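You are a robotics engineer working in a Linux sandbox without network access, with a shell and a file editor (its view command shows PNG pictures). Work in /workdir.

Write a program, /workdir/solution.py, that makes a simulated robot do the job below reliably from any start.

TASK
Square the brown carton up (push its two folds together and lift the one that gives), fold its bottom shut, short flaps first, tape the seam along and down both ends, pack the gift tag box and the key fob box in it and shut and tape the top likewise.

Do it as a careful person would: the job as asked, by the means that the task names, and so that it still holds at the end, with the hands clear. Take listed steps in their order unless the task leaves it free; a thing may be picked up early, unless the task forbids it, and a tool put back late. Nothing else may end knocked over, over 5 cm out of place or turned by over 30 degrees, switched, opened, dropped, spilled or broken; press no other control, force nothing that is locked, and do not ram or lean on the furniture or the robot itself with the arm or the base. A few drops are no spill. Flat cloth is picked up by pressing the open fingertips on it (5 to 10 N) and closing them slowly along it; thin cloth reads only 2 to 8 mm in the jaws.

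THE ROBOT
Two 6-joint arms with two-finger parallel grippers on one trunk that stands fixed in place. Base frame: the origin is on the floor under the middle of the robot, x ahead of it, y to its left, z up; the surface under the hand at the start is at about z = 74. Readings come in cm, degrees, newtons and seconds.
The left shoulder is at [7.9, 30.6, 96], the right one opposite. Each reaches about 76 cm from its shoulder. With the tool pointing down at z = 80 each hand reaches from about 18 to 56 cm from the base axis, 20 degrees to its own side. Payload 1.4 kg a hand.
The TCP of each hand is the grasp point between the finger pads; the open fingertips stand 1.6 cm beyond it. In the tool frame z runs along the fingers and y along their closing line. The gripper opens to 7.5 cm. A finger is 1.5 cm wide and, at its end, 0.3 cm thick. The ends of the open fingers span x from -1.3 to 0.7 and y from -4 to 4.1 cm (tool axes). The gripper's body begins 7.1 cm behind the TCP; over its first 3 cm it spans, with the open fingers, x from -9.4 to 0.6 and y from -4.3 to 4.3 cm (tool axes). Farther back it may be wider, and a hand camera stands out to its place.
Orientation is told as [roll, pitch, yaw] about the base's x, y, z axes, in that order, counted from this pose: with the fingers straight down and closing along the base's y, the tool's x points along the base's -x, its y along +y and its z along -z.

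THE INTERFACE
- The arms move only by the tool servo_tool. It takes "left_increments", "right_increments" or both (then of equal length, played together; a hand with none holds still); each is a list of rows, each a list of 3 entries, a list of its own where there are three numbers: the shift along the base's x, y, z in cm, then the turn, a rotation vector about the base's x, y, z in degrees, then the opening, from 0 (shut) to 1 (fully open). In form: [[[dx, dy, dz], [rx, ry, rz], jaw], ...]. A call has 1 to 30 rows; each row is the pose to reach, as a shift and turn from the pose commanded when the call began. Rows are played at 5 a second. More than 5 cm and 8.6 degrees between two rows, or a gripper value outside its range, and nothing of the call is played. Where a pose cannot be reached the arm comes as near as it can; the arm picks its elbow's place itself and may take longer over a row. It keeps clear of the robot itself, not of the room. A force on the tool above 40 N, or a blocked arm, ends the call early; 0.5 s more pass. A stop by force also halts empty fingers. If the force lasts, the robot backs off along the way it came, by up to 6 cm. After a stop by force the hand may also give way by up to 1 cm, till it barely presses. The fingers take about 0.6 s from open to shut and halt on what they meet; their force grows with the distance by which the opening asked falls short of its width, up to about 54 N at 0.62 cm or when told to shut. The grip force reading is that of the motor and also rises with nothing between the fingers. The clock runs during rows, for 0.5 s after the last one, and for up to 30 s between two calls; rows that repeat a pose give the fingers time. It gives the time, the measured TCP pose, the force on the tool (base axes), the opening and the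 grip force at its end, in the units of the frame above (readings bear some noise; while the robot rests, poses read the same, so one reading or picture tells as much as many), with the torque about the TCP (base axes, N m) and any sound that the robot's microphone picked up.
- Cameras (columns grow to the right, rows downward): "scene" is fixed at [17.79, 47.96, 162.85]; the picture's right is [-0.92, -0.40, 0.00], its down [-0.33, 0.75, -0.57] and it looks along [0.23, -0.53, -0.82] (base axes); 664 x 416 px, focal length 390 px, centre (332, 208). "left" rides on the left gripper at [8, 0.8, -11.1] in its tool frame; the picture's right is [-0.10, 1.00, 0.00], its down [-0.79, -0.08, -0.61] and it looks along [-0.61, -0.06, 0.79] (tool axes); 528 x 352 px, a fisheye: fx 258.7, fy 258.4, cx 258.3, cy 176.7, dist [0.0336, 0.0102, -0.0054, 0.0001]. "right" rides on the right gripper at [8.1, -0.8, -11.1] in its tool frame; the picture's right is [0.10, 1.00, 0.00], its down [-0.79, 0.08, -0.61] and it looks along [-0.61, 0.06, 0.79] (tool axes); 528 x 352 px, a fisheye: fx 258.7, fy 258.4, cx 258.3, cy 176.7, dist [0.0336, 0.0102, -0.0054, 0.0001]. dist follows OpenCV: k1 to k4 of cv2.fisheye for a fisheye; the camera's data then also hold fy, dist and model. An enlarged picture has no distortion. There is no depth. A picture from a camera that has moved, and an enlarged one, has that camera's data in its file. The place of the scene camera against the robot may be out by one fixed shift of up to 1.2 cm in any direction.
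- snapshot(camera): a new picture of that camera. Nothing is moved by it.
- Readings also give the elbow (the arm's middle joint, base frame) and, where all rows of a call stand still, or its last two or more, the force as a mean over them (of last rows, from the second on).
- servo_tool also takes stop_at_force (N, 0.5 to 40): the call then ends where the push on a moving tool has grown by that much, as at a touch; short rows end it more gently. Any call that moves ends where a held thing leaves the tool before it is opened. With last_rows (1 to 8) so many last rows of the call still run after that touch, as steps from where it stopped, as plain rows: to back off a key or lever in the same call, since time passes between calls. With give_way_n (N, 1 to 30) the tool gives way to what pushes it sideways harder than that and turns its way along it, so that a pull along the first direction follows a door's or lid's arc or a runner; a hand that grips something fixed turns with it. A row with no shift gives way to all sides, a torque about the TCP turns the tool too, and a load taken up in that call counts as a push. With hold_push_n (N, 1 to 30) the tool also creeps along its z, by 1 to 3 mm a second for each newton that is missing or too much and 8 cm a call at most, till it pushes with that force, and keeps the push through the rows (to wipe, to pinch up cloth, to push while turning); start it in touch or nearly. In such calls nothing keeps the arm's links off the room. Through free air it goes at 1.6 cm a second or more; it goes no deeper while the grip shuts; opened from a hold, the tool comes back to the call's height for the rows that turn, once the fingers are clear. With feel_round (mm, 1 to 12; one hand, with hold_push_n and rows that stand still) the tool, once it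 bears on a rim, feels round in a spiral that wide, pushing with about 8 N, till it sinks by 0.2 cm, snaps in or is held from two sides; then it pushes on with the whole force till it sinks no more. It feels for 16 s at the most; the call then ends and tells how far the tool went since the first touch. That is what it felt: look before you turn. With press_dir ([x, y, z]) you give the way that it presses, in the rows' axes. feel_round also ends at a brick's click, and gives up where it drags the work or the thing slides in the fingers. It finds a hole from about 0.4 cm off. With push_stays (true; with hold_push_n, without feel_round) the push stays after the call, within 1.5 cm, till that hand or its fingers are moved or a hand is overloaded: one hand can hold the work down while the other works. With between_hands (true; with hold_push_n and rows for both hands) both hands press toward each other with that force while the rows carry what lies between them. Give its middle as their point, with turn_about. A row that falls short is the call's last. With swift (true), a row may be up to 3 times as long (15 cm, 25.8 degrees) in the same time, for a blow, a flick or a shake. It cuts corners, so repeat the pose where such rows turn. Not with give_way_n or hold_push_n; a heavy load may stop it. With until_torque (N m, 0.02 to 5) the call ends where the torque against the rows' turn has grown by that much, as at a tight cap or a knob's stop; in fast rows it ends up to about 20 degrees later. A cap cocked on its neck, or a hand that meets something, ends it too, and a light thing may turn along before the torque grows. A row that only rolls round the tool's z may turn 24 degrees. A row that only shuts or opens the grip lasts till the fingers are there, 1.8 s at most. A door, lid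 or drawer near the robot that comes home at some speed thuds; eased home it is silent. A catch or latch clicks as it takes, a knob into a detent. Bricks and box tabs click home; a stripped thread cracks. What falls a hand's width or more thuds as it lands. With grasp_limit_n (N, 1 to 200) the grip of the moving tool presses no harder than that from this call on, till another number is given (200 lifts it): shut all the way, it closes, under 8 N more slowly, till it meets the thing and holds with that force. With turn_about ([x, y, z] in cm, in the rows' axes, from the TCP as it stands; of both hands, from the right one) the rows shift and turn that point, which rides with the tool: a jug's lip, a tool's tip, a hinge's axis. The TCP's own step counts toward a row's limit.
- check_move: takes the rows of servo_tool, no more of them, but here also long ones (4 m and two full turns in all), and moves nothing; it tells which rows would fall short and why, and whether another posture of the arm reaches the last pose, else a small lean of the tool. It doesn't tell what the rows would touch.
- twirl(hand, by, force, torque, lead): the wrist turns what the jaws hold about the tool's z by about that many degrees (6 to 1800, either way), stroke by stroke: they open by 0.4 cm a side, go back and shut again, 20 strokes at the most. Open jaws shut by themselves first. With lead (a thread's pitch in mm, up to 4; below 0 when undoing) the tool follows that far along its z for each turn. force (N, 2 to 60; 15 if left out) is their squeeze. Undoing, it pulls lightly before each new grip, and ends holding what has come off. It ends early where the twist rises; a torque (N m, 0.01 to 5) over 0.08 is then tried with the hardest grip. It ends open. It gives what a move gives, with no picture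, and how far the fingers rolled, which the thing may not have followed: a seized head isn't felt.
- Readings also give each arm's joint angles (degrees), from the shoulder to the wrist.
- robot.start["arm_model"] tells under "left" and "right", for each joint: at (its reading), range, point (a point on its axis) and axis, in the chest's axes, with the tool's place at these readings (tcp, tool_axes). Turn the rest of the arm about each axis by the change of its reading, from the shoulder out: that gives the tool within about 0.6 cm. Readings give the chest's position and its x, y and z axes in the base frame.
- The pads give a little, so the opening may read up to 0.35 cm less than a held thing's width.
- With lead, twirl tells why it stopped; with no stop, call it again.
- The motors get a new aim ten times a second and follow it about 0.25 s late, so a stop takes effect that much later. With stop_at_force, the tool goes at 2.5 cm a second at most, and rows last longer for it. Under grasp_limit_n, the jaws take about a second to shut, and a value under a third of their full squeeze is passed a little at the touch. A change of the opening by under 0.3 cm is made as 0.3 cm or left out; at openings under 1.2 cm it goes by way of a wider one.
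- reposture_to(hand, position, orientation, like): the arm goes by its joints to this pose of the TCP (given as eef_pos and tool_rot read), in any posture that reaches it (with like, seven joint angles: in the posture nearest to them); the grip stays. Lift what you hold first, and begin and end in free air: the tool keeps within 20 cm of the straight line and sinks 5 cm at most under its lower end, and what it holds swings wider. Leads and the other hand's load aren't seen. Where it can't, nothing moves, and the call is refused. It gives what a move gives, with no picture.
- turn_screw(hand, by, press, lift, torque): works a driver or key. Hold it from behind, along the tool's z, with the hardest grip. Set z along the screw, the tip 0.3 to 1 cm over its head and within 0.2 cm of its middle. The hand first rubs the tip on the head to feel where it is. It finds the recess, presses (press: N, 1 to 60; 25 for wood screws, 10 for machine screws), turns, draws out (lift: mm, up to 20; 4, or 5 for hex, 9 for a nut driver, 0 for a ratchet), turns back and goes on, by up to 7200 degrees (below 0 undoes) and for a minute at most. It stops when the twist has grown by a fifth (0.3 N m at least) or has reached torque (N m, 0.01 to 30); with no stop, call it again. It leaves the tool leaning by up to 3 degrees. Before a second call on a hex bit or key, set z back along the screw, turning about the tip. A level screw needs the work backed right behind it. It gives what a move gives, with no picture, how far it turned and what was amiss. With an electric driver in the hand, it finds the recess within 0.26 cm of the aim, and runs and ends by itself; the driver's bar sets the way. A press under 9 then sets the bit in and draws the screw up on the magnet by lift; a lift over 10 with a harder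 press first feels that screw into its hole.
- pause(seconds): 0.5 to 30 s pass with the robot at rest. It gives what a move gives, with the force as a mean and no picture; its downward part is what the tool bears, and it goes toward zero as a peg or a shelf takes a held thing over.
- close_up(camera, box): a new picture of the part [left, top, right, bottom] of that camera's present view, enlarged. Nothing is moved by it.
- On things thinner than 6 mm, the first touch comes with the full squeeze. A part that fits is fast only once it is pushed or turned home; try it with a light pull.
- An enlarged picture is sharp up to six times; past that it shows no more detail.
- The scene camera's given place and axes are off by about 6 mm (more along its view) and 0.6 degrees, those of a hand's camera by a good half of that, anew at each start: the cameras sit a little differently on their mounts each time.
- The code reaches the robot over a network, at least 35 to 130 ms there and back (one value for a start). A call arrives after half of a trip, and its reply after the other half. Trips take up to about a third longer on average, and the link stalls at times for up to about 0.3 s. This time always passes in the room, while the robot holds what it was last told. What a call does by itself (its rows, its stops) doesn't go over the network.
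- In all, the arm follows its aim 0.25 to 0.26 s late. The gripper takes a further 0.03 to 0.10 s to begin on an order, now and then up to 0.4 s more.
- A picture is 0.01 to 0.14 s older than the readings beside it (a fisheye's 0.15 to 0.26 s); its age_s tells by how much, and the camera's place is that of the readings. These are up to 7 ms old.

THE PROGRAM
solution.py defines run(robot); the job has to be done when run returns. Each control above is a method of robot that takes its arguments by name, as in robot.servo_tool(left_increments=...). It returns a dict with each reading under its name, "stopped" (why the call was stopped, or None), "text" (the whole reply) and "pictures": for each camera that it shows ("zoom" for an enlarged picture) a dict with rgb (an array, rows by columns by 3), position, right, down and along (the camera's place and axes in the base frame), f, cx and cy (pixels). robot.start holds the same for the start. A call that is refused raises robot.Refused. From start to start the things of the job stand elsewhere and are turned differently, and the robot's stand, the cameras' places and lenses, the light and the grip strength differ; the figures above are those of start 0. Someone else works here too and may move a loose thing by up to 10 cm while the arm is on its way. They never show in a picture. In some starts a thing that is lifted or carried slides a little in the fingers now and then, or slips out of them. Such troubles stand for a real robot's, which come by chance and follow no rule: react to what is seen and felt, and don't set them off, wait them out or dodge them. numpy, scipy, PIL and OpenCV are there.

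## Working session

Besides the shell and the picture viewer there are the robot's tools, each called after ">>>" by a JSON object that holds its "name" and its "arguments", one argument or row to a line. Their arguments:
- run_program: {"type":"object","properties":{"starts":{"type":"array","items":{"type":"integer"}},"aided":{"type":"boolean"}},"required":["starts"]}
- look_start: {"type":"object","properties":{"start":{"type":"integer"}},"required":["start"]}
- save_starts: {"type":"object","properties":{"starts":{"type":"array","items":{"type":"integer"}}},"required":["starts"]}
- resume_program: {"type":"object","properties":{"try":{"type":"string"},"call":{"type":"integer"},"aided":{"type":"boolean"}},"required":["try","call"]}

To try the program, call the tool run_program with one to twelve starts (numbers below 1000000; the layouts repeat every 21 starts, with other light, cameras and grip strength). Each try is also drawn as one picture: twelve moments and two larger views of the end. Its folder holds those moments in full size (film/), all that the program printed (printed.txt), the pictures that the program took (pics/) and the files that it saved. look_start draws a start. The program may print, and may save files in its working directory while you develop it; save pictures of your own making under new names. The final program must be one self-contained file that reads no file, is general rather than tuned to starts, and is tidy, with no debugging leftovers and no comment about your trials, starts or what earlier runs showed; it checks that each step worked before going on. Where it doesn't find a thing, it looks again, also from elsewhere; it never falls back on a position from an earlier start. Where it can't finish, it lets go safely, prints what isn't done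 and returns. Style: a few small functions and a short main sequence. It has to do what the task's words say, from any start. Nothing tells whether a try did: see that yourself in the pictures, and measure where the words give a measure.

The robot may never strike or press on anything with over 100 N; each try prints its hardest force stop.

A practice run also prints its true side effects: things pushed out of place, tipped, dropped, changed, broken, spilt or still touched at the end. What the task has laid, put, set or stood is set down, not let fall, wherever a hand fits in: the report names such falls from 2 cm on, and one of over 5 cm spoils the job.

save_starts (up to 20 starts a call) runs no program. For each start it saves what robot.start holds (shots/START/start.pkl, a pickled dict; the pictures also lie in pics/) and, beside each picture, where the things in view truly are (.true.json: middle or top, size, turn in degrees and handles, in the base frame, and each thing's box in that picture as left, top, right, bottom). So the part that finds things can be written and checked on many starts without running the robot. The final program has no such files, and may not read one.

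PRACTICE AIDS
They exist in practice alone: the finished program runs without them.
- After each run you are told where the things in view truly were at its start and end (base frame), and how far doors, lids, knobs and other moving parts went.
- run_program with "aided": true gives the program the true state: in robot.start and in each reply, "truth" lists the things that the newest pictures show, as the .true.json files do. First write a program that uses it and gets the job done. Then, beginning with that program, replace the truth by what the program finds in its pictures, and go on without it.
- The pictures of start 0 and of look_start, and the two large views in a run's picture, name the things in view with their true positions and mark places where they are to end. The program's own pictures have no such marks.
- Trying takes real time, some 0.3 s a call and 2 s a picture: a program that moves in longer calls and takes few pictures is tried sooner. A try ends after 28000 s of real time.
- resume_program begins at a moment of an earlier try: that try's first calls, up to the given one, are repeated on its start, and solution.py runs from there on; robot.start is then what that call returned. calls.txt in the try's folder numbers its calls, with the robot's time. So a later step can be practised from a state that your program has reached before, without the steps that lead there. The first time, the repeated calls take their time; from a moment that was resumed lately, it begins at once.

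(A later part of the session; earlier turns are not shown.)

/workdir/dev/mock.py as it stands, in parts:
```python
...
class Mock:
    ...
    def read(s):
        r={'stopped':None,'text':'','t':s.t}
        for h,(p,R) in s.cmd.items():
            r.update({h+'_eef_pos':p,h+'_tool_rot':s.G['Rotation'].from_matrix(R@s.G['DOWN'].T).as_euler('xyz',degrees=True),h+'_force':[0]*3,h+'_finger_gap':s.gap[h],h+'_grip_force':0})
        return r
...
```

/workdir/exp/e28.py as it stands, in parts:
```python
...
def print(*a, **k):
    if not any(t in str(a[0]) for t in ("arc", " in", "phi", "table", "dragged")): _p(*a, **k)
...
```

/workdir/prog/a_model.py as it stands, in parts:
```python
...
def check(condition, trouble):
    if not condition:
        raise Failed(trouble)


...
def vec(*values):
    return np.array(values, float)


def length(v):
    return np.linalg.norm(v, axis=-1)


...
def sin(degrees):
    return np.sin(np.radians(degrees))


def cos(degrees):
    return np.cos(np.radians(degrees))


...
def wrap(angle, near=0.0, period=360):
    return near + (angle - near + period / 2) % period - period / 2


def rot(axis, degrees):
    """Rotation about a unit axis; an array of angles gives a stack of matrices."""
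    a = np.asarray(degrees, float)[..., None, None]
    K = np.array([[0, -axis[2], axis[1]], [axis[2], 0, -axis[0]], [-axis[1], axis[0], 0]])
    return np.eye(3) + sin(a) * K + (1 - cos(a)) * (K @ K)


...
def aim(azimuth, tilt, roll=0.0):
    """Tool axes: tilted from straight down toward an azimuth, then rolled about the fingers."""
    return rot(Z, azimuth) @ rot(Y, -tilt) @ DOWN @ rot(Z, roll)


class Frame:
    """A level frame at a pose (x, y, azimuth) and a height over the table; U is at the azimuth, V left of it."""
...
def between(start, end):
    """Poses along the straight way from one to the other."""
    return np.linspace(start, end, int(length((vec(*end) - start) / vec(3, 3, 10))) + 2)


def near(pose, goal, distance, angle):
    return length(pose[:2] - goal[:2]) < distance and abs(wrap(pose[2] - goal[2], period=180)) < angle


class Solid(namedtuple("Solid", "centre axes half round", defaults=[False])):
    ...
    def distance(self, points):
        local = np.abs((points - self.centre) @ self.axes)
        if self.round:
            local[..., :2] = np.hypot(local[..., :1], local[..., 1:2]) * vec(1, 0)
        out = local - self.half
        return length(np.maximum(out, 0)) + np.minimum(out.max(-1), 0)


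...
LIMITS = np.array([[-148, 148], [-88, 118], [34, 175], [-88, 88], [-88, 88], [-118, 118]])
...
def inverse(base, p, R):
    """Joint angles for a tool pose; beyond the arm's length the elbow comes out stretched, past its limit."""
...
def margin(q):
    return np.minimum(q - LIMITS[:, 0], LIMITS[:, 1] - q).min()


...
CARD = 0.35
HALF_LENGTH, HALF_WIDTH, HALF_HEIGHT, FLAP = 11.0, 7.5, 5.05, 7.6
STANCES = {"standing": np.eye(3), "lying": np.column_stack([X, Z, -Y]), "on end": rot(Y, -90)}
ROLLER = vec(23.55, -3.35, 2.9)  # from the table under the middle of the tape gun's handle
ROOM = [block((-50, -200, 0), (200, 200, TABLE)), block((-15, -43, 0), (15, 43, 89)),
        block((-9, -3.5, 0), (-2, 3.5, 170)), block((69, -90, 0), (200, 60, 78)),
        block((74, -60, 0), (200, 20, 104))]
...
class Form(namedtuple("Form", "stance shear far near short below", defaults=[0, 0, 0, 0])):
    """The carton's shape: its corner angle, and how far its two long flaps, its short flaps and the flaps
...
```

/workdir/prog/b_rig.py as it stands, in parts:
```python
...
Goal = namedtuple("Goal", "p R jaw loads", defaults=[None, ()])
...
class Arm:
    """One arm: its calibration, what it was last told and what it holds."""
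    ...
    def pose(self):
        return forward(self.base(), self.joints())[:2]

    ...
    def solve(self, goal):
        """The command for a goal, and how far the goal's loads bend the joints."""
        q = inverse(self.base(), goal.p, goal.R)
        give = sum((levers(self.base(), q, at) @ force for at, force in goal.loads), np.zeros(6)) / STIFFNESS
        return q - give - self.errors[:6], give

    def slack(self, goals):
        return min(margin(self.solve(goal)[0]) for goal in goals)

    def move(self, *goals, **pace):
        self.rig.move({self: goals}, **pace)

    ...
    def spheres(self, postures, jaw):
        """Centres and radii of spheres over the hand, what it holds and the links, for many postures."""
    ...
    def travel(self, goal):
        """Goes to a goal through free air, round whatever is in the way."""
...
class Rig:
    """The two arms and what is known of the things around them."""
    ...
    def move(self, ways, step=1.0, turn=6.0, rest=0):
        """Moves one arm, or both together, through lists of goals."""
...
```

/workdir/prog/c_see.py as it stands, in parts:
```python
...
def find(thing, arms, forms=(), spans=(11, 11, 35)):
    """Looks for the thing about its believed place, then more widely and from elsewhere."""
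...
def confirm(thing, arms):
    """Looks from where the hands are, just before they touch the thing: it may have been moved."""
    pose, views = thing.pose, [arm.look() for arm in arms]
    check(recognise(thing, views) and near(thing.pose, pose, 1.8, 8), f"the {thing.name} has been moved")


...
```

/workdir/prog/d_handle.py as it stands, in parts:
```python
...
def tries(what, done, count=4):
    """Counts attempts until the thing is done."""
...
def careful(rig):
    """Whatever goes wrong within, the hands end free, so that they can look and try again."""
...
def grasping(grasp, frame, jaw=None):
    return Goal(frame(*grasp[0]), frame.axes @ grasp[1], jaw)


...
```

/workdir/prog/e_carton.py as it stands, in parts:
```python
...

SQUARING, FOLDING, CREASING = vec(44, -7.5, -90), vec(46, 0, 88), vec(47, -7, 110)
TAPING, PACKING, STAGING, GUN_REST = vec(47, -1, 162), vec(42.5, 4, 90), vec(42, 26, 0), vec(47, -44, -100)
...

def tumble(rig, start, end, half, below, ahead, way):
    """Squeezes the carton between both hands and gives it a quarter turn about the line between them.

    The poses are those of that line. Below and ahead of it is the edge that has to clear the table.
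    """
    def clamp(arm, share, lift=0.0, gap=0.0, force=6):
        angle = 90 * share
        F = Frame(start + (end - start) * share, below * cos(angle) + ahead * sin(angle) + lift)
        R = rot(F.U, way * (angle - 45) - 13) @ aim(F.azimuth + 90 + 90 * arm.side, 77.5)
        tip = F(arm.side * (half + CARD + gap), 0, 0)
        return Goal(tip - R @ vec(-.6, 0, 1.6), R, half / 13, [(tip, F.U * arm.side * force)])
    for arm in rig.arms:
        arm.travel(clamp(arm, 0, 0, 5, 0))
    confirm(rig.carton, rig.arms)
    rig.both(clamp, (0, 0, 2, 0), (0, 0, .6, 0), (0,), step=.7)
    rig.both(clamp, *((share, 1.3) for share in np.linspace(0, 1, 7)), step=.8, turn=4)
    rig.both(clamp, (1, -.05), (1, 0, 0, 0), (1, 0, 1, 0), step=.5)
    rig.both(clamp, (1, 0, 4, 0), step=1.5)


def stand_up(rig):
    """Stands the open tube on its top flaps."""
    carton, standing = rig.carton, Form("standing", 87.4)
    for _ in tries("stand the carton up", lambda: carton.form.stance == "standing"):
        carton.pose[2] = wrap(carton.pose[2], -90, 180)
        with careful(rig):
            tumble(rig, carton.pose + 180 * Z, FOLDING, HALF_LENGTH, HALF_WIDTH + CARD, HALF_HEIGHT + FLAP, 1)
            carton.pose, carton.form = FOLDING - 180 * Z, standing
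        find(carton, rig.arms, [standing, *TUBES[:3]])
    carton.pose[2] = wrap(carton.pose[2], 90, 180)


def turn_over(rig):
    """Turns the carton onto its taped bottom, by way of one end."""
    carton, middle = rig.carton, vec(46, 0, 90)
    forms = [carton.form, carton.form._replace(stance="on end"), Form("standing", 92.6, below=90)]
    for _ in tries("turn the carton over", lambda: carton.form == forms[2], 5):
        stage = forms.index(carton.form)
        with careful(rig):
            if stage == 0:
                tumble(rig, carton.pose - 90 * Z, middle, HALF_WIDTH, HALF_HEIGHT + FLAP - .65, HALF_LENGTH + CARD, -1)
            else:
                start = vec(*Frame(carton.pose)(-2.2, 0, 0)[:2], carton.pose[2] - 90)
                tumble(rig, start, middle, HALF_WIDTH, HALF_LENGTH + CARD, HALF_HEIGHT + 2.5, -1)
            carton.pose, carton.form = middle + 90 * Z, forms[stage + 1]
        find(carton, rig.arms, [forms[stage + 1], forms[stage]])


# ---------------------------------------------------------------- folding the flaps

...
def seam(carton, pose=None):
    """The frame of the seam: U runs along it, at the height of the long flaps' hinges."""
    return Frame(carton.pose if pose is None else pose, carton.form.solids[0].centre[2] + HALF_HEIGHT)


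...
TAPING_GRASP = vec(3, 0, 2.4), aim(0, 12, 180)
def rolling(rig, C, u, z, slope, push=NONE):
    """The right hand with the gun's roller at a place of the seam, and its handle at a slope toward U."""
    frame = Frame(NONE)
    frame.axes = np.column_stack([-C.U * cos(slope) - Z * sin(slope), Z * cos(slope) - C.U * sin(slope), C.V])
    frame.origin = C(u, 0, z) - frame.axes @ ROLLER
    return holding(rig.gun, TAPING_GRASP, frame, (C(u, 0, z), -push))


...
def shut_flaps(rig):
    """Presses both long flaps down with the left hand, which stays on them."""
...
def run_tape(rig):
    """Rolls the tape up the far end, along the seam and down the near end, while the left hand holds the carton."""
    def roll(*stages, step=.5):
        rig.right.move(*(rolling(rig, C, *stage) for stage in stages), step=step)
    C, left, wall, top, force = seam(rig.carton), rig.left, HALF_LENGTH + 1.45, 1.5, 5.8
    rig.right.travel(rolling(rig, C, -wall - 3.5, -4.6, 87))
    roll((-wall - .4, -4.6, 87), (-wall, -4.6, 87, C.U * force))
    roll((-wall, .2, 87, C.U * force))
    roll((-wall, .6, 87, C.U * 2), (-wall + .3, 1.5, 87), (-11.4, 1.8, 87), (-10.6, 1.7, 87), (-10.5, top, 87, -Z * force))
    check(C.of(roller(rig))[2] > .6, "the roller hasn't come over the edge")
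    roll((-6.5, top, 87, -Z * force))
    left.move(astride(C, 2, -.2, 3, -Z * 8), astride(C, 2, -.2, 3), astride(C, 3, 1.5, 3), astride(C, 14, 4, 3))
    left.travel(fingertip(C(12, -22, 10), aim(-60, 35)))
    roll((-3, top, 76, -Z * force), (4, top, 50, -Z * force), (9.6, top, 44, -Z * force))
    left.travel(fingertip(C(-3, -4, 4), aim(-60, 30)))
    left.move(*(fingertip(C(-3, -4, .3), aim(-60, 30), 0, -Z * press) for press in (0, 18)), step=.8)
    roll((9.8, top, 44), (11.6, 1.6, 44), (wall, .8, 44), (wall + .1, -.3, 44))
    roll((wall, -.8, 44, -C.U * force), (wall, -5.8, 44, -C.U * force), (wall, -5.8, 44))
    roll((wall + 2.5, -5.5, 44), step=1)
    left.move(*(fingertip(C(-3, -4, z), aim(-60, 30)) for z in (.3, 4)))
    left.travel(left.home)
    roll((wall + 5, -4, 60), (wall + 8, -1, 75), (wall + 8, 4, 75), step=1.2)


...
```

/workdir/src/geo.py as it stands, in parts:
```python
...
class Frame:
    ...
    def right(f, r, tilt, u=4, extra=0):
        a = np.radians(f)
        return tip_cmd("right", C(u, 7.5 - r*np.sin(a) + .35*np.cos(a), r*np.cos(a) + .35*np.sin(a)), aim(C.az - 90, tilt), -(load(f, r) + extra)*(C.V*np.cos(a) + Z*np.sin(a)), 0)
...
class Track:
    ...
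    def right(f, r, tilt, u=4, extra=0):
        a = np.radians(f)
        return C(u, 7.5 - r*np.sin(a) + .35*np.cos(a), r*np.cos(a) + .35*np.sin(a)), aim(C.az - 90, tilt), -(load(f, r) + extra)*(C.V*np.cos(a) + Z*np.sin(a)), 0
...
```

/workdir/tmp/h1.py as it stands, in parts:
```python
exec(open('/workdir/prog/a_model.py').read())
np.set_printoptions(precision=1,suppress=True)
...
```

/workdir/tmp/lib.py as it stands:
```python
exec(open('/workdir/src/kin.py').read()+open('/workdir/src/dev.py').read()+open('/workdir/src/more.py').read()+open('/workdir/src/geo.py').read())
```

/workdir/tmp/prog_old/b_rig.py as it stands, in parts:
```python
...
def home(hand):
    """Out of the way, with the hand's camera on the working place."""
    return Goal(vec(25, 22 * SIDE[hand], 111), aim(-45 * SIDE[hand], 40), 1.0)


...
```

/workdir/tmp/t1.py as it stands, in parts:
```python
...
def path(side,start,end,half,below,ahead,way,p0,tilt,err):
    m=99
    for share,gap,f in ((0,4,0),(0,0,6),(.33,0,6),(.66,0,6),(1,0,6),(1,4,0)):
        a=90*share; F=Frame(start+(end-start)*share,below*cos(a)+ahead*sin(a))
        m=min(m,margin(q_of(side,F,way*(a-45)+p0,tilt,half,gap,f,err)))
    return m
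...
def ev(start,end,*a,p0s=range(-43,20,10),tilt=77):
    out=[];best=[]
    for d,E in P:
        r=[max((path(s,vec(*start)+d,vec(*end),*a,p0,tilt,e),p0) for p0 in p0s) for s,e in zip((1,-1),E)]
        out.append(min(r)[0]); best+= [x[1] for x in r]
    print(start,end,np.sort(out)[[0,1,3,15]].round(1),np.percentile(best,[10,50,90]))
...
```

```bash
cd /workdir; sed -i 's/way\*(a-45)+p0/way*(a-45)*SW[0]\/90+p0/; s/^rng=/SW=[90]\nrng=/' tmp/t1.py; cat > tmp/t2.py <<'E'
__name__='x'; exec(open('/workdir/tmp/t1.py').read())
for sw in (90,82):
 for tilt in (77,75):
  SW[0]=sw; print(sw,tilt)
  for x0,x1 in ((46,42),(46,44),(46,46),(48,44),(48,46)): ev((x0,0,90),(x1,0,90),11,7.85,12.65,1,tilt=tilt,p0s=range(-38,5,5))
E
time python3 tmp/t2.py
```

```text
90 77
(46, 0, 90) (42, 0, 90) [-1.4  0.1  1.3  5.8] [-28. -18. -13.]
(46, 0, 90) (44, 0, 90) [-2.5 -1.2  1.   4.9] [-28. -23. -13.]
(46, 0, 90) (46, 0, 90) [-4.3 -3.6 -2.4  3.4] [-28. -23. -18.]
(48, 0, 90) (44, 0, 90) [0.6 1.2 2.6 6.3] [-28. -23. -18.]
(48, 0, 90) (46, 0, 90) [-3.3 -1.1  0.6  5.5] [-28. -23. -18.]
90 75
(46, 0, 90) (42, 0, 90) [-1.6 -0.2  1.8  7.1] [-23. -18. -13.]
(46, 0, 90) (44, 0, 90) [-2.  -0.9  1.   5.2] [-28.  -20.5 -13. ]
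(46, 0, 90) (46, 0, 90) [-4.5 -3.7 -2.8  3.4] [-28. -23. -18.]
(48, 0, 90) (44, 0, 90) [0.5 1.  2.3 7.2] [-28. -23. -18.]
(48, 0, 90) (46, 0, 90) [-3.2 -1.2  1.   5.4] [-28. -23. -18.]
82 77
(46, 0, 90) (42, 0, 90) [3.  3.4 4.2 6.6] [-28. -23. -13.]
(46, 0, 90) (44, 0, 90) [2.4 2.8 4.2 6.6] [-28. -23. -13.]
(46, 0, 90) (46, 0, 90) [1.4 1.7 2.8 6.5] [-28. -23. -13.]
(48, 0, 90) (44, 0, 90) [3.1 3.2 4.2 6.6] [-33. -23. -13.]
(48, 0, 90) (46, 0, 90) [1.4 2.8 4.  6.6] [-33. -23. -18.]
82 75
(46, 0, 90) (42, 0, 90) [3.4 5.1 6.  8.4] [-28. -18. -13.]
(46, 0, 90) (44, 0, 90) [3.2 3.4 6.  8.4] [-28. -23. -13.]
(46, 0, 90) (46, 0, 90) [1.3 1.5 3.4 7.6] [-28. -23. -18.]
(48, 0, 90) (44, 0, 90) [4.8 5.1 6.  8.4] [-28.5 -23.  -13. ]
(48, 0, 90) (46, 0, 90) [1.7 3.6 5.2 8.2] [-28.5 -23.  -18. ]
real	0m38.864s
user	0m37.257s
sys	0m0.102s
```

```bash
cd /workdir; python3 - <<'E'
import re
p='prog/e_carton.py'; s=open(p).read()
a=s.index('def tumble('); b=s.index('# ---------------------------------------------------------------- folding the flaps')
new='''Quarter = namedtuple("Quarter", "line half below ahead way start end")
# The line between the hands as a pose in the carton's frame, half the width there, how far below and ahead of
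# that line the edge is that must clear the table, the way round, and the x at which the turn begins and ends.
QUARTERS = {"lying": Quarter(vec(0, 0, 180), HALF_LENGTH, HALF_WIDTH + CARD, HALF_HEIGHT + FLAP, 1, 46.5, 45),
            "standing": Quarter(vec(0, 0, -90), HALF_WIDTH, 12, HALF_LENGTH + CARD, -1, 46, 46.5),
            "on end": Quarter(vec(-2.2, 0, -90), HALF_WIDTH, HALF_LENGTH + CARD, HALF_HEIGHT + 2.5, -1, 47, 47.5)}


def squeeze_line(carton, quarter):
    return vec(*Frame(carton.pose)(*quarter.line[:2], 0)[:2], wrap(carton.pose[2] + quarter.line[2], 90, 180))


def clamping(arm, quarter, F, pitch, tilt, gap, force):
    """The two fingertips of a hand on a wall, or a gap off it."""
    R, tip = rot(F.U, pitch) @ aim(F.azimuth + 90 + 90 * arm.side, tilt), F(arm.side * (quarter.half + CARD + gap), 0, 0)
    return Goal(tip - R @ vec(-.6, 0, 1.6), R, quarter.half / 13, [(tip, F.U * arm.side * force)])


def centre(rig, quarter):
    """Takes the carton between both hands and slides it straight in front of the robot."""
    def way(arm, tilt):
        stages = [(start, 4, 0), (start, 1, 0), *((pose, 0, 4) for pose in between(start, end)), (end, 0, 0), (end, 4, 0)]
        return [clamping(arm, quarter, Frame(pose, quarter.below + 1), -13, tilt, *stage) for pose, *stage in stages]
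    carton, end = rig.carton, vec(quarter.start, 0, 90)
    start = squeeze_line(carton, quarter)
    tilt = max(range(70, 39, -10), key=lambda tilt: min(2, *(arm.slack(way(arm, tilt)) for arm in rig.arms)))
    for arm in rig.arms:
        arm.travel(way(arm, tilt)[0])
    confirm(carton, rig.arms)
    rig.move({arm: way(arm, tilt) for arm in rig.arms}, step=.8)
    carton.pose = carton.pose + end - start


def tumble(rig, quarter):
    """Squeezes the carton between both hands and gives it a quarter turn about the line between them."""
    def clamp(arm, twist, share, lift, gap, force):
        height = quarter.below * cos(90 * share) + quarter.ahead * sin(90 * share) + lift
        pitch = twist + quarter.way * (share - .5) * 86
        return clamping(arm, quarter, Frame(start + (end - start) * share, height), pitch, 76.5 - 3 * gap, gap, force)

    def go(first, last, **pace):
        rig.move({arm: ways[arm][first:last] for arm in rig.arms}, **pace)
    start, end = squeeze_line(rig.carton, quarter), vec(quarter.end, 0, 90)
    stages = [(0, 0, 4, 0), (0, 0, .8, 0), (0, 0, 0, 6), *((share, 1.3, 0, 6) for share in np.linspace(0, 1, 7)),
              (1, -.1, 0, 6), (1, 0, 0, 0), (1, 0, 1, 0), (1, 0, 4, 0)]
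    ways = {arm: max(([clamp(arm, twist, *stage) for stage in stages] for twist in range(-38, 0, 5)), key=arm.slack)
            for arm in rig.arms}
    for arm in rig.arms:
        check(arm.slack(ways[arm]) >= 0, "the carton is out of reach for turning")
        arm.travel(ways[arm][0])
    confirm(rig.carton, rig.arms)
    go(1, 3, step=.7)
    go(3, 10, step=.8, turn=4)
    go(10, 13, step=.5)
    go(13, 14, step=1.5)


def turn_to(rig, form, azimuth):
    """Gives the carton the quarter turn that leads to a form."""
    carton, before = rig.carton, rig.carton.form
    quarter = QUARTERS[before.stance]
    for _ in tries("turn the carton", lambda: carton.form == form, 6):
        with careful(rig):
            if near(squeeze_line(carton, quarter), vec(quarter.start, 0, 90), 2.5, 4.5):
                tumble(rig, quarter)
                carton.pose, carton.form = vec(quarter.end, 0, azimuth), form
            else:
                centre(rig, quarter)
        find(carton, rig.arms, list(dict.fromkeys([carton.form, before, form])))


'''
s=s[:a]+new+s[b:]
s=s.replace("vec(44, -7.5, -90)","vec(46.5, -6, -90)")
open(p,'w').write(s)
p='prog/a_model.py'; s=open(p).read()
s=s.replace('"on end": rot(Y, -90)','"on end": rot(Y, 90)')
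open(p,'w').write(s)
p='prog/f_main.py'; s=open(p).read()
s=s.replace('''    stand_up(rig)
''','''    turn_to(rig, Form("standing", 87.4), 90)
''').replace('''    turn_over(rig)
''','''    turn_to(rig, rig.carton.form._replace(stance="on end"), 180)
    turn_to(rig, Form("standing", 92.6, below=90), 180)
''')
open(p,'w').write(s)
E
python3 dev/dry.py [13] [0] -v | grep -v -e find_thin -e make_room
```

```text
Trouble: the right arm can't reach all of the way to [46.  1. 86.]
   at ['square_up:98', 'push_folds:84', 'both:198', 'move:190', 'check:31']
  FAILED start 13 seed 0 [array([ 46.35,  -6.11, -91.81]), array([ 58.93,  21.22, -11.3 ]), array([59.17, 31.13, -0.36]), array([ 47.5 , -44.07, -98.66])] [0. 0. 0. 0. 0. 0.] [0. 0. 0. 0. 0. 0.]
13 0 times [40, 172] calls 109 pics 40 cpu 6
    square_up travel<meet_folds              margin  15.9 l4 apart  13.2 stand  20.3 shoulder  19.5
    square_up meet_folds:55                  margin  30.7 r4 apart  40.0 stand  20.0 shoulder  29.3
    square_up meet_folds:56                  margin  39.9 r4 apart  40.0 stand  19.8 shoulder  30.1
    square_up meet_folds:59                  margin  39.9 r4 apart  40.0 stand  19.8 shoulder  30.1
    square_up meet_folds:61                  margin  40.6 r4 apart  38.8 stand  20.0 shoulder  30.1
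    square_up meet_folds:66                  margin  41.7 r4 apart  35.6 stand  20.0 shoulder  30.1
    square_up push_folds:78                  margin  40.6 r4 apart  23.2 stand  19.7 shoulder  29.5
    square_up push_folds:79                  margin  34.8 r5 apart  17.9 stand  19.4 shoulder  29.3
    square_up push_folds:80                  margin  34.0 r4 apart  18.9 stand  19.5 shoulder  29.2
```

```bash
cd /workdir; sed -i 's/vec(46.5, -6, -90)/vec(44.3, -7, -90)/; s/HALF_HEIGHT + FLAP, 1, 46.5, 45)/HALF_HEIGHT + FLAP, 1, 45, 45)/' prog/e_carton.py; python3 dev/dry.py [13] [0] -v | grep -v -e find_thin -e make_room
```

```text
13 0 times [40, 176, 222, 335, 447, 625, 729, 842, 871] calls 401 pics 108 cpu 26
    square_up travel<meet_folds              margin  16.3 l4 apart  18.7 stand   6.2 shoulder  19.2
    square_up meet_folds:55                  margin  32.7 r4 apart  40.0 stand  17.8 shoulder  27.3
    square_up meet_folds:56                  margin  42.2 r4 apart  40.0 stand  17.7 shoulder  28.1
    square_up meet_folds:59                  margin  42.2 r4 apart  40.0 stand  17.7 shoulder  28.1
    square_up meet_folds:61                  margin  42.9 r4 apart  38.8 stand  17.8 shoulder  28.1
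    square_up meet_folds:66                  margin  44.0 r4 apart  35.6 stand  17.8 shoulder  28.0
    square_up push_folds:78                  margin  40.7 r5 apart  23.8 stand  17.4 shoulder  27.2
    square_up push_folds:79                  margin  34.9 r5 apart  18.7 stand  17.1 shoulder  27.0
    square_up push_folds:80                  margin  36.1 r5 apart  19.6 stand  17.2 shoulder  27.0
    square_up push_folds:84                  margin  12.3 r3 apart  15.2 stand  18.7 shoulder  27.1
    square_up push_folds:86                  margin  13.5 r3 apart  16.1 stand  19.4 shoulder  29.0
    square_up push_folds:87                  margin  22.9 r4 apart  32.5 stand  19.5 shoulder  28.0
    square_up travel<survey                  margin   8.4 r4 apart  14.2 stand  19.1 shoulder  24.3
    shut_bott travel<tumble                  margin   9.1 l4 apart  14.4 stand   9.0 shoulder  18.4
    shut_bott go:143                         margin   6.5 l4 apart  19.4 stand  15.3 shoulder  25.7
    shut_bott travel<survey                  margin  10.7 l4 apart  11.5 stand   6.1 shoulder  18.3
    shut_bott travel<fold_short_flaps        margin  10.2 l4 apart  26.5 stand  26.8 shoulder  32.0
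    shut_bott fold_short_flaps:256           margin  12.7 l4 apart   2.9 stand  25.5 shoulder  35.5
    shut_bott fold_short_flaps:259           margin  25.3 l4 apart   1.7 stand  25.5 shoulder  36.8
    shut_bott fold_short_flaps:260           margin   6.2 l4 apart   4.0 stand  26.9 shoulder  37.5
    shut_bott travel<take_flap               margin   7.8 l4 apart  13.3 stand  18.6 shoulder  18.3
    shut_bott take_flap:200                  margin  11.9 l4 apart  11.4 stand  20.8 shoulder  18.3
    shut_bott take_flap:201                  margin  17.8 l5 apart  12.1 stand  20.8 shoulder  18.3
    shut_bott crease:266                     margin  13.6 r4 apart  11.5 stand  14.3 shoulder  18.3
    shut_bott back_off:41                    margin  13.3 r4 apart  11.4 stand  27.2 shoulder  37.6
    shut_bott travel<fold_flaps              margin  13.3 r4 apart  20.8 stand  21.7 shoulder  18.4
    shut_bott leave_flap:206                 margin  13.6 r4 apart  14.5 stand   5.2 shoulder  18.3
    shut_bott leave_flap:207                 margin  13.6 r4 apart  14.6 stand   2.9 shoulder  18.3
    shut_bott drag_by_flap:216               margin  17.8 l5 apart  14.4 stand   5.2 shoulder  18.3
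    tape_shut travel<shut_flaps              margin  25.4 r4 apart  12.3 stand  12.2 shoulder  18.2
    tape_shut shut_flaps:321                 margin  19.5 l4 apart  12.3 stand  13.9 shoulder  18.2
    tape_shut travel<survey                  margin   8.5 r4 apart  16.2 stand  13.9 shoulder  18.1
    tape_shut travel<take                    margin  19.5 l4 apart  12.9 stand  13.9 shoulder  19.6
    tape_shut take:55                        margin  19.5 l4 apart  30.1 stand  13.9 shoulder  32.8
    tape_shut take:56                        margin  19.5 l4 apart  30.1 stand  13.9 shoulder  32.8
    tape_shut tape_shut:367                  margin  19.5 l4 apart  30.0 stand  13.9 shoulder  32.8
    tape_shut travel<run_tape                margin   1.1 r3 apart   8.7 stand   5.5 shoulder  18.4
    tape_shut run_tape:332                   margin   5.6 r3 apart   9.0 stand  13.9 shoulder  32.8
    tape_shut run_tape:333                   margin   6.2 r3 apart   9.0 stand  13.9 shoulder  32.8
    tape_shut run_tape:334                   margin   0.3 r3 apart  10.2 stand  13.9 shoulder  32.8
    tape_shut run_tape:336                   margin  15.7 r3 apart   8.1 stand  13.9 shoulder  32.8
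    tape_shut run_tape:337                   margin  20.5 l4 apart   8.0 stand   7.4 shoulder  23.8
    tape_shut run_tape:339                   margin  22.8 l4 apart  15.7 stand  10.9 shoulder  23.4
    tape_shut run_tape:341                   margin  15.8 l3 apart   6.9 stand  10.9 shoulder  23.4
    tape_shut run_tape:342                   margin  27.3 l4 apart   5.1 stand  11.0 shoulder  23.5
    tape_shut run_tape:343                   margin  21.4 r3 apart   6.1 stand   7.0 shoulder  22.4
    tape_shut run_tape:344                   margin  21.7 r3 apart   7.3 stand   5.5 shoulder  22.6
    tape_shut run_tape:345                   margin  13.1 l3 apart   8.0 stand   5.5 shoulder  22.7
    tape_shut run_tape:347                   margin  13.6 l4 apart   7.4 stand   6.3 shoulder  18.4
    tape_shut travel<tape_shut               margin  13.6 l4 apart   7.5 stand  17.5 shoulder  18.4
    tape_shut put_down:63                    margin  13.6 l4 apart  46.2 stand  21.7 shoulder  18.4
    tape_shut put_down:66                    margin  13.6 l4 apart  46.7 stand  21.7 shoulder  18.4
    tape_shut put_down:67                    margin  13.6 l4 apart  45.9 stand  21.7 shoulder  18.4
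    pack_boxe travel<centre                  margin   5.7 l6 apart  23.4 stand  19.7 shoulder  20.7
    pack_boxe centre:131                     margin   5.7 l6 apart  12.5 stand  19.7 shoulder  26.5
    pack_boxe travel<survey                  margin   8.5 l4 apart  10.1 stand  17.1 shoulder  17.8
    pack_boxe travel<tumble                  margin  15.3 l4 apart  21.2 stand  22.8 shoulder  28.6
    pack_boxe go:143                         margin   8.1 l4 apart  12.1 stand  17.2 shoulder  26.4
    pack_boxe travel<place_carton            margin  13.6 r4 apart  21.6 stand  20.8 shoulder  18.4
    pack_boxe travel<take_flap               margin  13.6 r4 apart  21.9 stand  11.2 shoulder  18.4
    pack_boxe take_flap:200                  margin  13.6 r4 apart  22.2 stand  11.2 shoulder  18.4
    pack_boxe take_flap:201                  margin  13.6 r4 apart  24.1 stand  12.3 shoulder  18.4
    pack_boxe drag_by_flap:216               margin  13.6 r4 apart  24.1 stand  12.5 shoulder  18.4
    pack_boxe leave_flap:206                 margin  13.6 r4 apart  33.6 stand  21.7 shoulder  18.4
    pack_boxe leave_flap:207                 margin  13.6 r4 apart  34.0 stand  21.7 shoulder  18.4
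    pack_boxe travel<relocate                margin  13.6 r4 apart  18.9 stand  18.6 shoulder  17.8
    pack_boxe travel<take                    margin  13.6 r4 apart  28.3 stand  12.5 shoulder  18.4
    pack_boxe take:55                        margin  13.6 r4 apart  38.7 stand  13.1 shoulder  18.4
    pack_boxe take:56                        margin  13.6 r4 apart  39.0 stand  13.1 shoulder  18.4
    pack_boxe carry:80                       margin  13.6 r4 apart  38.8 stand  10.9 shoulder  18.4
    pack_boxe put_down:63                    margin  13.6 r4 apart  39.9 stand  10.2 shoulder  18.4
    pack_boxe put_down:66                    margin  13.6 r4 apart  39.9 stand  10.2 shoulder  18.4
    pack_boxe put_down:67                    margin  13.6 r4 apart  39.5 stand  10.2 shoulder  18.4
    pack_boxe lower_in:384                   margin  13.6 r4 apart  21.6 stand  13.6 shoulder  18.4
    pack_boxe lower_in:385                   margin  13.6 r4 apart  20.9 stand  14.1 shoulder  18.4
    pack_boxe lower_in:390                   margin  13.6 r4 apart  23.2 stand  14.1 shoulder  18.4
    pack_boxe lower_in:391                   margin  13.6 r4 apart  21.0 stand  14.3 shoulder  18.4
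    shut_top travel<place_carton             margin  13.6 r4 apart  17.4 stand  18.6 shoulder  17.8
    shut_top travel<take_flap                margin   8.4 l4 apart  15.1 stand  10.0 shoulder  17.4
    shut_top take_flap:200                   margin  13.6 r4 apart  12.6 stand  17.2 shoulder  17.4
    shut_top take_flap:201                   margin  13.6 r4 apart  13.6 stand  17.2 shoulder  17.4
    shut_top drag_by_flap:216                margin   8.9 l3 apart  16.2 stand   4.0 shoulder  17.4
    shut_top leave_flap:206                  margin  10.1 l3 apart  16.3 stand   4.0 shoulder  17.4
    shut_top leave_flap:207                  margin   2.5 l3 apart  16.7 stand  -0.2 shoulder  17.4
    shut_top travel<survey                   margin   4.9 l3 apart  12.6 stand   1.5 shoulder  17.4
    shut_top travel<fold_short_flaps         margin  13.7 l4 apart  32.0 stand  17.7 shoulder  17.9
    shut_top fold_short_flaps:256            margin  27.7 l6 apart   3.8 stand  23.3 shoulder  32.9
    shut_top fold_short_flaps:259            margin  40.6 l4 apart   3.5 stand  23.3 shoulder  35.2
    shut_top fold_short_flaps:260            margin  24.7 l4 apart   4.8 stand  23.3 shoulder  35.2
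    shut_top crease:266                      margin   5.4 l4 apart  12.5 stand  13.9 shoulder  17.4
    shut_top back_off:41                     margin  22.7 l6 apart  12.1 stand  23.7 shoulder  35.1
    shut_top travel<fold_flaps               margin  13.6 r4 apart  21.2 stand  21.7 shoulder  18.4
    tidy_up travel<relocate                  margin   8.5 r4 apart  23.7 stand  19.0 shoulder  18.1
    tidy_up travel<take                      margin   9.4 r4 apart  32.0 stand  21.7 shoulder  18.4
    tidy_up take:55                          margin  13.6 l4 apart  46.1 stand  21.7 shoulder  18.4
    tidy_up take:56                          margin  13.6 l4 apart  46.8 stand  21.7 shoulder  18.4
    tidy_up carry:80                         margin  13.6 l4 apart  46.3 stand  21.7 shoulder  18.4
    tidy_up put_down:63                      margin  13.6 l4 apart  47.4 stand  21.7 shoulder  18.4
    tidy_up put_down:66                      margin  13.6 l4 apart  47.8 stand  21.7 shoulder  18.4
    tidy_up put_down:67                      margin  13.6 l4 apart  46.8 stand  21.7 shoulder  18.4
    tidy_up travel<tidy_up                   margin  13.6 l4 apart  29.8 stand  21.2 shoulder  18.4
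```

```bash
cd /workdir; cat > dev/marg.py <<'E'
"""Margins of a primitive without playing it."""
exec(open('/workdir/dev/lib.py').read())
REC=[]
def note(rig,ways):
    f=sys._getframe(2)
    while f.f_code.co_name in('move','both','roll','go','<lambda>'): f=f.f_back
    for stage in zip(*ways.values()):
        for arm,g in zip(ways,stage):
            arm.order,arm.give=arm.solve(g); arm.jaw=arm.jaw if g.jaw is None else g.jaw
        C=[];r=dict(m=(99,''),stand=99,sh=99)
        for arm in rig.arms:
            q=arm.order; h,b=arm.held,arm.errors; arm.held=None; arm.errors=b*0
            c,rad=arm.spheres(q[None],arm.jaw); arm.held,arm.errors=h,b; C.append((c[0],rad))
            if arm in ways:
                r['m']=min(r['m'],(margin(q),arm.name[0]+str(np.minimum(q-LIMITS[:,0],LIMITS[:,1]-q).argmin()+1)))
                r['stand']=min(r['stand'],min((s.distance(c[0])-rad)[rad==0].min() for s in ROOM[1:3])); r['sh']=min(r['sh'],length(c[0]-arm.shoulder)[rad==0].min())
        (a,ra),(b,rb)=C; r['apart']=(cdist(a,b)-ra[:,None]-rb).min(); r['at']=f'{f.f_code.co_name}:{f.f_lineno}'; REC.append(r)
Rig.move=lambda rig,ways,**k: note(rig,ways)
Arm.travel=lambda arm,g: note(arm.rig,{arm:[g]})
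Arm.grip=lambda arm,jaw,f=0: setattr(arm,'jaw',jaw)
Arm.read=lambda arm: arm.order+arm.give if hasattr(arm,'give') else inverse(arm.shoulder,*arm.home[:2])
Rig.call=lambda *a,**k: None
def check(*a): pass
def confirm(*a): pass
_m=Mock(globals(),13)
def fresh(seed=0):
    rig=Rig(_m); rng=np.random.default_rng(seed)
    if seed:
        for arm in rig.arms: arm.errors[:6]=np.r_[rng.normal(0,.6,3),rng.choice([-1,1])*rng.uniform(1,4.5),rng.normal(0,1.2),rng.normal(0,2.5)]
    return rig,rng
def trial(label,fn,pose,form,n=8,jit=(.7,.7,2.5)):
    R=[]
    for seed in range(n):
        rig,rng=fresh(seed); REC.clear(); rig.carton.pose=vec(*pose)+(rng.normal(0,1,3)*jit if seed else 0); rig.carton.form=form; fn(rig)
        R.append([min((r[k],r['at']) for r in REC) for k in ('m','apart','stand','sh')])
    w=[min(x) for x in zip(*R)]
    print(f"{label} {pose} margin {R[0][0][0][0]:.1f}/{w[0][0][0]:.1f} {w[0][0][1]}@{w[0][1].split(':')[1]}",*[f"{k} {a[0]:.1f}/{b[0]:.1f}@{b[1].split(':')[1]}" for k,a,b in zip(('apart','stand','sh'),R[0][1:],w[1:])])
E
cat > tmp/t3.py <<'E'
exec(open('/workdir/dev/marg.py').read())
def tape(rig):
    shut_flaps(rig); rig.right.held,rig.right.grasp=rig.gun,TAPING_GRASP; run_tape(rig)
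for p in [(47,-1,162),(46,-1,162),(45,-1,162),(46,-3,162),(45,-3,162),(46,-1,152),(46,-3,152),(45,-3,152),(45,-5,152),(45,-3,142),(44,-5,142),(46,-3,172)]:
    trial('tape',tape,p,Form('standing',87.4,43,43,98))
E
time python3 tmp/t3.py; grep -n "def run_tape" prog/e_carton.py
```

```text
tape (47, -1, 162) margin -0.5/-21.6 r3@331 apart 5.2/3.2@342 stand 9.0/6.5@344 sh 18.4/18.0@346
tape (46, -1, 162) margin 7.9/-21.6 r3@331 apart 5.2/3.5@342 stand 8.0/5.5@344 sh 18.4/18.0@346
tape (45, -1, 162) margin 13.6/-21.6 r3@331 apart 5.2/4.0@342 stand 7.1/4.6@344 sh 18.4/18.0@346
tape (46, -3, 162) margin 9.2/-21.6 r3@331 apart 5.2/4.2@336 stand 9.0/6.7@344 sh 18.4/18.0@346
tape (45, -3, 162) margin 13.6/-21.5 r3@331 apart 5.2/4.2@336 stand 8.1/5.9@344 sh 18.4/18.0@346
tape (46, -1, 152) margin 13.6/5.2 l3@340 apart 1.7/-0.8@342 stand 7.2/4.7@344 sh 18.4/18.0@346
tape (46, -3, 152) margin 8.1/-5.7 l3@340 apart 2.3/-0.2@342 stand 7.2/4.7@344 sh 18.4/18.0@346
tape (45, -3, 152) margin 13.6/4.3 l3@340 apart 2.7/0.1@342 stand 6.2/3.6@344 sh 18.4/18.0@346
tape (45, -5, 152) margin 6.6/-8.9 l3@340 apart 3.3/0.7@342 stand 6.2/3.6@344 sh 18.4/18.0@346
tape (45, -3, 142) margin 9.6/-2.5 l3@340 apart -1.5/-2.9@342 stand 7.4/5.3@344 sh 18.4/18.0@346
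tape (44, -5, 142) margin 7.8/-5.8 l3@340 apart -0.7/-3.3@342 stand 6.1/3.7@344 sh 18.4/18.0@346
tape (46, -3, 172) margin -21.4/-22.4 r3@331 apart 5.0/4.1@333 stand 8.8/6.5@344 sh 17.9/15.7@344
326:def run_tape(rig):
real	0m7.467s
user	0m7.307s
sys	0m0.113s
```

```bash
cd /workdir; cat > tmp/t3.py <<'E'
exec(open('/workdir/dev/marg.py').read())
form=Form('standing',87.4,90,90,98)
R=[fresh(s) for s in range(10)]; J=[r[1].normal(0,1,3)*vec(.7,.7,2.5) for r in R]
wall=12.45
for beta in (0,6,12):
 TAPING_GRASP=vec(3,0,2.4),aim(0,beta,180)
 for az in (150,156,162,168):
  out=[]
  for x,y in ((46,-1),(44,-1),(42,-1),(44,-4),(42,-4)):
    M=[]
    for (rig,_),j in zip(R,J):
        rig.carton.form=form; C=seam(rig.carton,vec(x,y,az)+j)
        S=[(-wall-2.5,-4.6,87),(-wall,.2,87,C.U*5.8),(-wall+.3,1.5,87),(-6.5,1.5,87,-Z*5.8),(4,1.5,50,-Z*5.8),(wall,-5.8,44,-C.U*5.8),(wall+2.5,-5.5,44),(wall+8,4,75)]
        Q=[rig.right.solve(rolling(rig,C,*s))[0] for s in S]
        M+=[(margin(q),np.minimum(q-LIMITS[:,0],LIMITS[:,1]-q).argmin()+1,i) for i,q in enumerate(Q)]
    m=min(M); out.append(f'{x},{y}: {m[0]:5.1f} q{m[1]}@{m[2]}')
  print(beta,az,' | '.join(out))
E
time python3 tmp/t3.py
```

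```text
0 150 46,-1:  23.4 q5@1 | 44,-1:  23.8 q5@1 | 42,-1:  24.1 q5@1 | 44,-4:  20.1 q5@1 | 42,-4:  19.1 q3@5
0 156 46,-1:  18.0 q5@1 | 44,-1:  18.3 q5@1 | 42,-1:  18.7 q5@1 | 44,-4:  14.9 q5@1 | 42,-4:  14.0 q3@5
0 162 46,-1:  12.7 q5@1 | 44,-1:  13.1 q5@1 | 42,-1:  13.5 q5@1 | 44,-4:   9.8 q5@1 | 42,-4:  10.0 q3@6
0 168 46,-1: -10.0 q3@0 | 44,-1:   8.0 q5@1 | 42,-1:   8.4 q5@1 | 44,-4:   4.8 q5@1 | 42,-4:   5.1 q5@1
6 150 46,-1:  23.6 q5@1 | 44,-1:  24.0 q5@1 | 42,-1:  24.4 q5@1 | 44,-4:  20.4 q5@1 | 42,-4:  20.6 q5@1
6 156 46,-1:  12.5 q3@2 | 44,-1:  18.5 q5@1 | 42,-1:  18.9 q5@1 | 44,-4:  15.1 q5@1 | 42,-4:  15.4 q5@1
6 162 46,-1: -10.6 q3@2 | 44,-1:  10.0 q3@2 | 42,-1:  13.7 q5@1 | 44,-4:  10.0 q5@1 | 42,-4:  10.3 q5@1
6 168 46,-1: -21.6 q3@0 | 44,-1: -21.5 q3@2 | 42,-1:   6.6 q3@2 | 44,-4: -21.4 q3@2 | 42,-4:   5.5 q5@1
12 150 46,-1:  11.4 q3@2 | 44,-1:  22.3 q3@2 | 42,-1:  25.9 q5@1 | 44,-4:  22.1 q5@1 | 42,-4:  22.4 q5@1
12 156 46,-1: -15.3 q3@2 | 44,-1:   8.1 q3@2 | 42,-1:  19.9 q3@2 | 44,-4:   9.1 q3@2 | 42,-4:  17.4 q5@1
12 162 46,-1: -21.6 q3@0 | 44,-1: -21.5 q3@2 | 42,-1:   3.8 q3@2 | 44,-4: -21.4 q3@2 | 42,-4:   4.3 q3@2
12 168 46,-1: -22.4 q3@2 | 44,-1: -21.5 q3@0 | 42,-1: -21.5 q3@0 | 44,-4: -21.5 q3@0 | 42,-4: -21.4 q3@0
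real	0m2.820s
user	0m2.766s
sys	0m0.070s
```

```bash
cd /workdir; sed -i 's/rolling(rig, C, -wall - 3.5, -4.6, 87)/rolling(rig, C, -wall - 2.5, -4.6, 87)/' prog/e_carton.py; cat > tmp/t3.py <<'E'
exec(open('/workdir/dev/marg.py').read())
def tape(rig):
    shut_flaps(rig); rig.right.held,rig.right.grasp=rig.gun,TAPING_GRASP; run_tape(rig)
for beta in (0,4):
  TAPING_GRASP=vec(3,0,2.4),aim(0,beta,180)
  for p in [(46,-1,162),(44.5,-1,162),(44.5,1,162),(46,1,162),(45,0,158),(45,2,158),(44,0,166)]:
    trial(f'tape {beta}',tape,p,Form('standing',87.4,43,43,98),n=10)
  for rest in [(47,-44,-100),(47,-44,-110),(44,-44,-110),(44,-40,-120)]:
    print(rest,[min(fresh(s)[0].right.slack([grasping(TAPING_GRASP,Frame(rest,h)) for h in (0,8)]) for s in range(6)).round(), fresh()[0].right.solve(grasping(TAPING_GRASP,Frame(rest)))[0].round()])
E
time python3 tmp/t3.py
```

```text
tape 0 (46, -1, 162) margin 13.6/10.8 l3@340 apart 5.0/3.6@342 stand 9.8/7.5@344 sh 18.4/18.0@346
tape 0 (44.5, -1, 162) margin 13.6/12.5 l4@346 apart 5.0/4.0@347 stand 8.3/5.9@344 sh 18.4/18.0@346
tape 0 (44.5, 1, 162) margin 13.6/12.5 l4@346 apart 4.9/2.4@347 stand 8.3/6.0@344 sh 18.4/18.0@346
tape 0 (46, 1, 162) margin 13.6/10.2 r3@334 apart 4.2/2.3@347 stand 9.8/7.5@344 sh 18.4/18.0@346
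tape 0 (45, 0, 158) margin 13.6/12.5 l4@346 apart 3.7/1.9@347 stand 8.5/5.8@344 sh 18.4/18.0@346
tape 0 (45, 2, 158) margin 13.6/12.5 l4@346 apart 2.2/0.6@347 stand 8.3/5.7@344 sh 18.4/18.0@346
tape 0 (44, 0, 166) margin 13.6/10.7 r5@333 apart 5.0/4.2@336 stand 7.4/5.1@344 sh 18.4/17.7@344
(47, -44, -100) [np.float64(20.0), array([-17.,  48.,  87.,  45.,  -0., -97.])]
(47, -44, -110) [np.float64(22.0), array([-17.,  49.,  86.,  45.,  -0., -87.])]
(44, -44, -110) [np.float64(26.0), array([-18.,  43.,  96.,  40.,  -0., -88.])]
(44, -40, -120) [np.float64(28.0), array([-13.,  42.,  99.,  39.,  -0., -73.])]
tape 4 (46, -1, 162) margin 13.6/0.8 r3@334 apart 5.0/3.6@342 stand 9.6/7.3@344 sh 18.4/18.0@346
tape 4 (44.5, -1, 162) margin 13.6/12.5 l4@346 apart 5.1/4.0@347 stand 8.1/5.7@344 sh 18.4/18.0@346
tape 4 (44.5, 1, 162) margin 13.6/10.3 r3@334 apart 4.8/2.4@347 stand 7.9/5.3@344 sh 18.4/18.0@346
tape 4 (46, 1, 162) margin 13.6/-2.6 r3@334 apart 4.0/2.4@347 stand 9.3/6.7@344 sh 18.4/18.0@346
tape 4 (45, 0, 158) margin 13.6/12.5 l4@346 apart 3.5/2.0@342 stand 7.6/5.0@344 sh 18.4/18.0@346
tape 4 (45, 2, 158) margin 13.6/12.5 l4@346 apart 2.0/0.7@347 stand 7.5/4.9@344 sh 18.4/18.0@346
tape 4 (44, 0, 166) margin 13.6/3.6 r3@334 apart 5.1/4.3@336 stand 7.5/5.0@344 sh 18.4/18.0@344
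(47, -44, -100) [np.float64(22.0), array([-15.,  48.,  88.,  43.,   4., -96.])]
(47, -44, -110) [np.float64(22.0), array([-15.,  49.,  86.,  45.,   4., -85.])]
(44, -44, -110) [np.float64(27.0), array([-17.,  44.,  96.,  40.,   4., -87.])]
(44, -40, -120) [np.float64(26.0), array([-11.,  43.,  98.,  41.,   4., -71.])]
real	0m10.442s
user	0m10.080s
sys	0m0.095s
```

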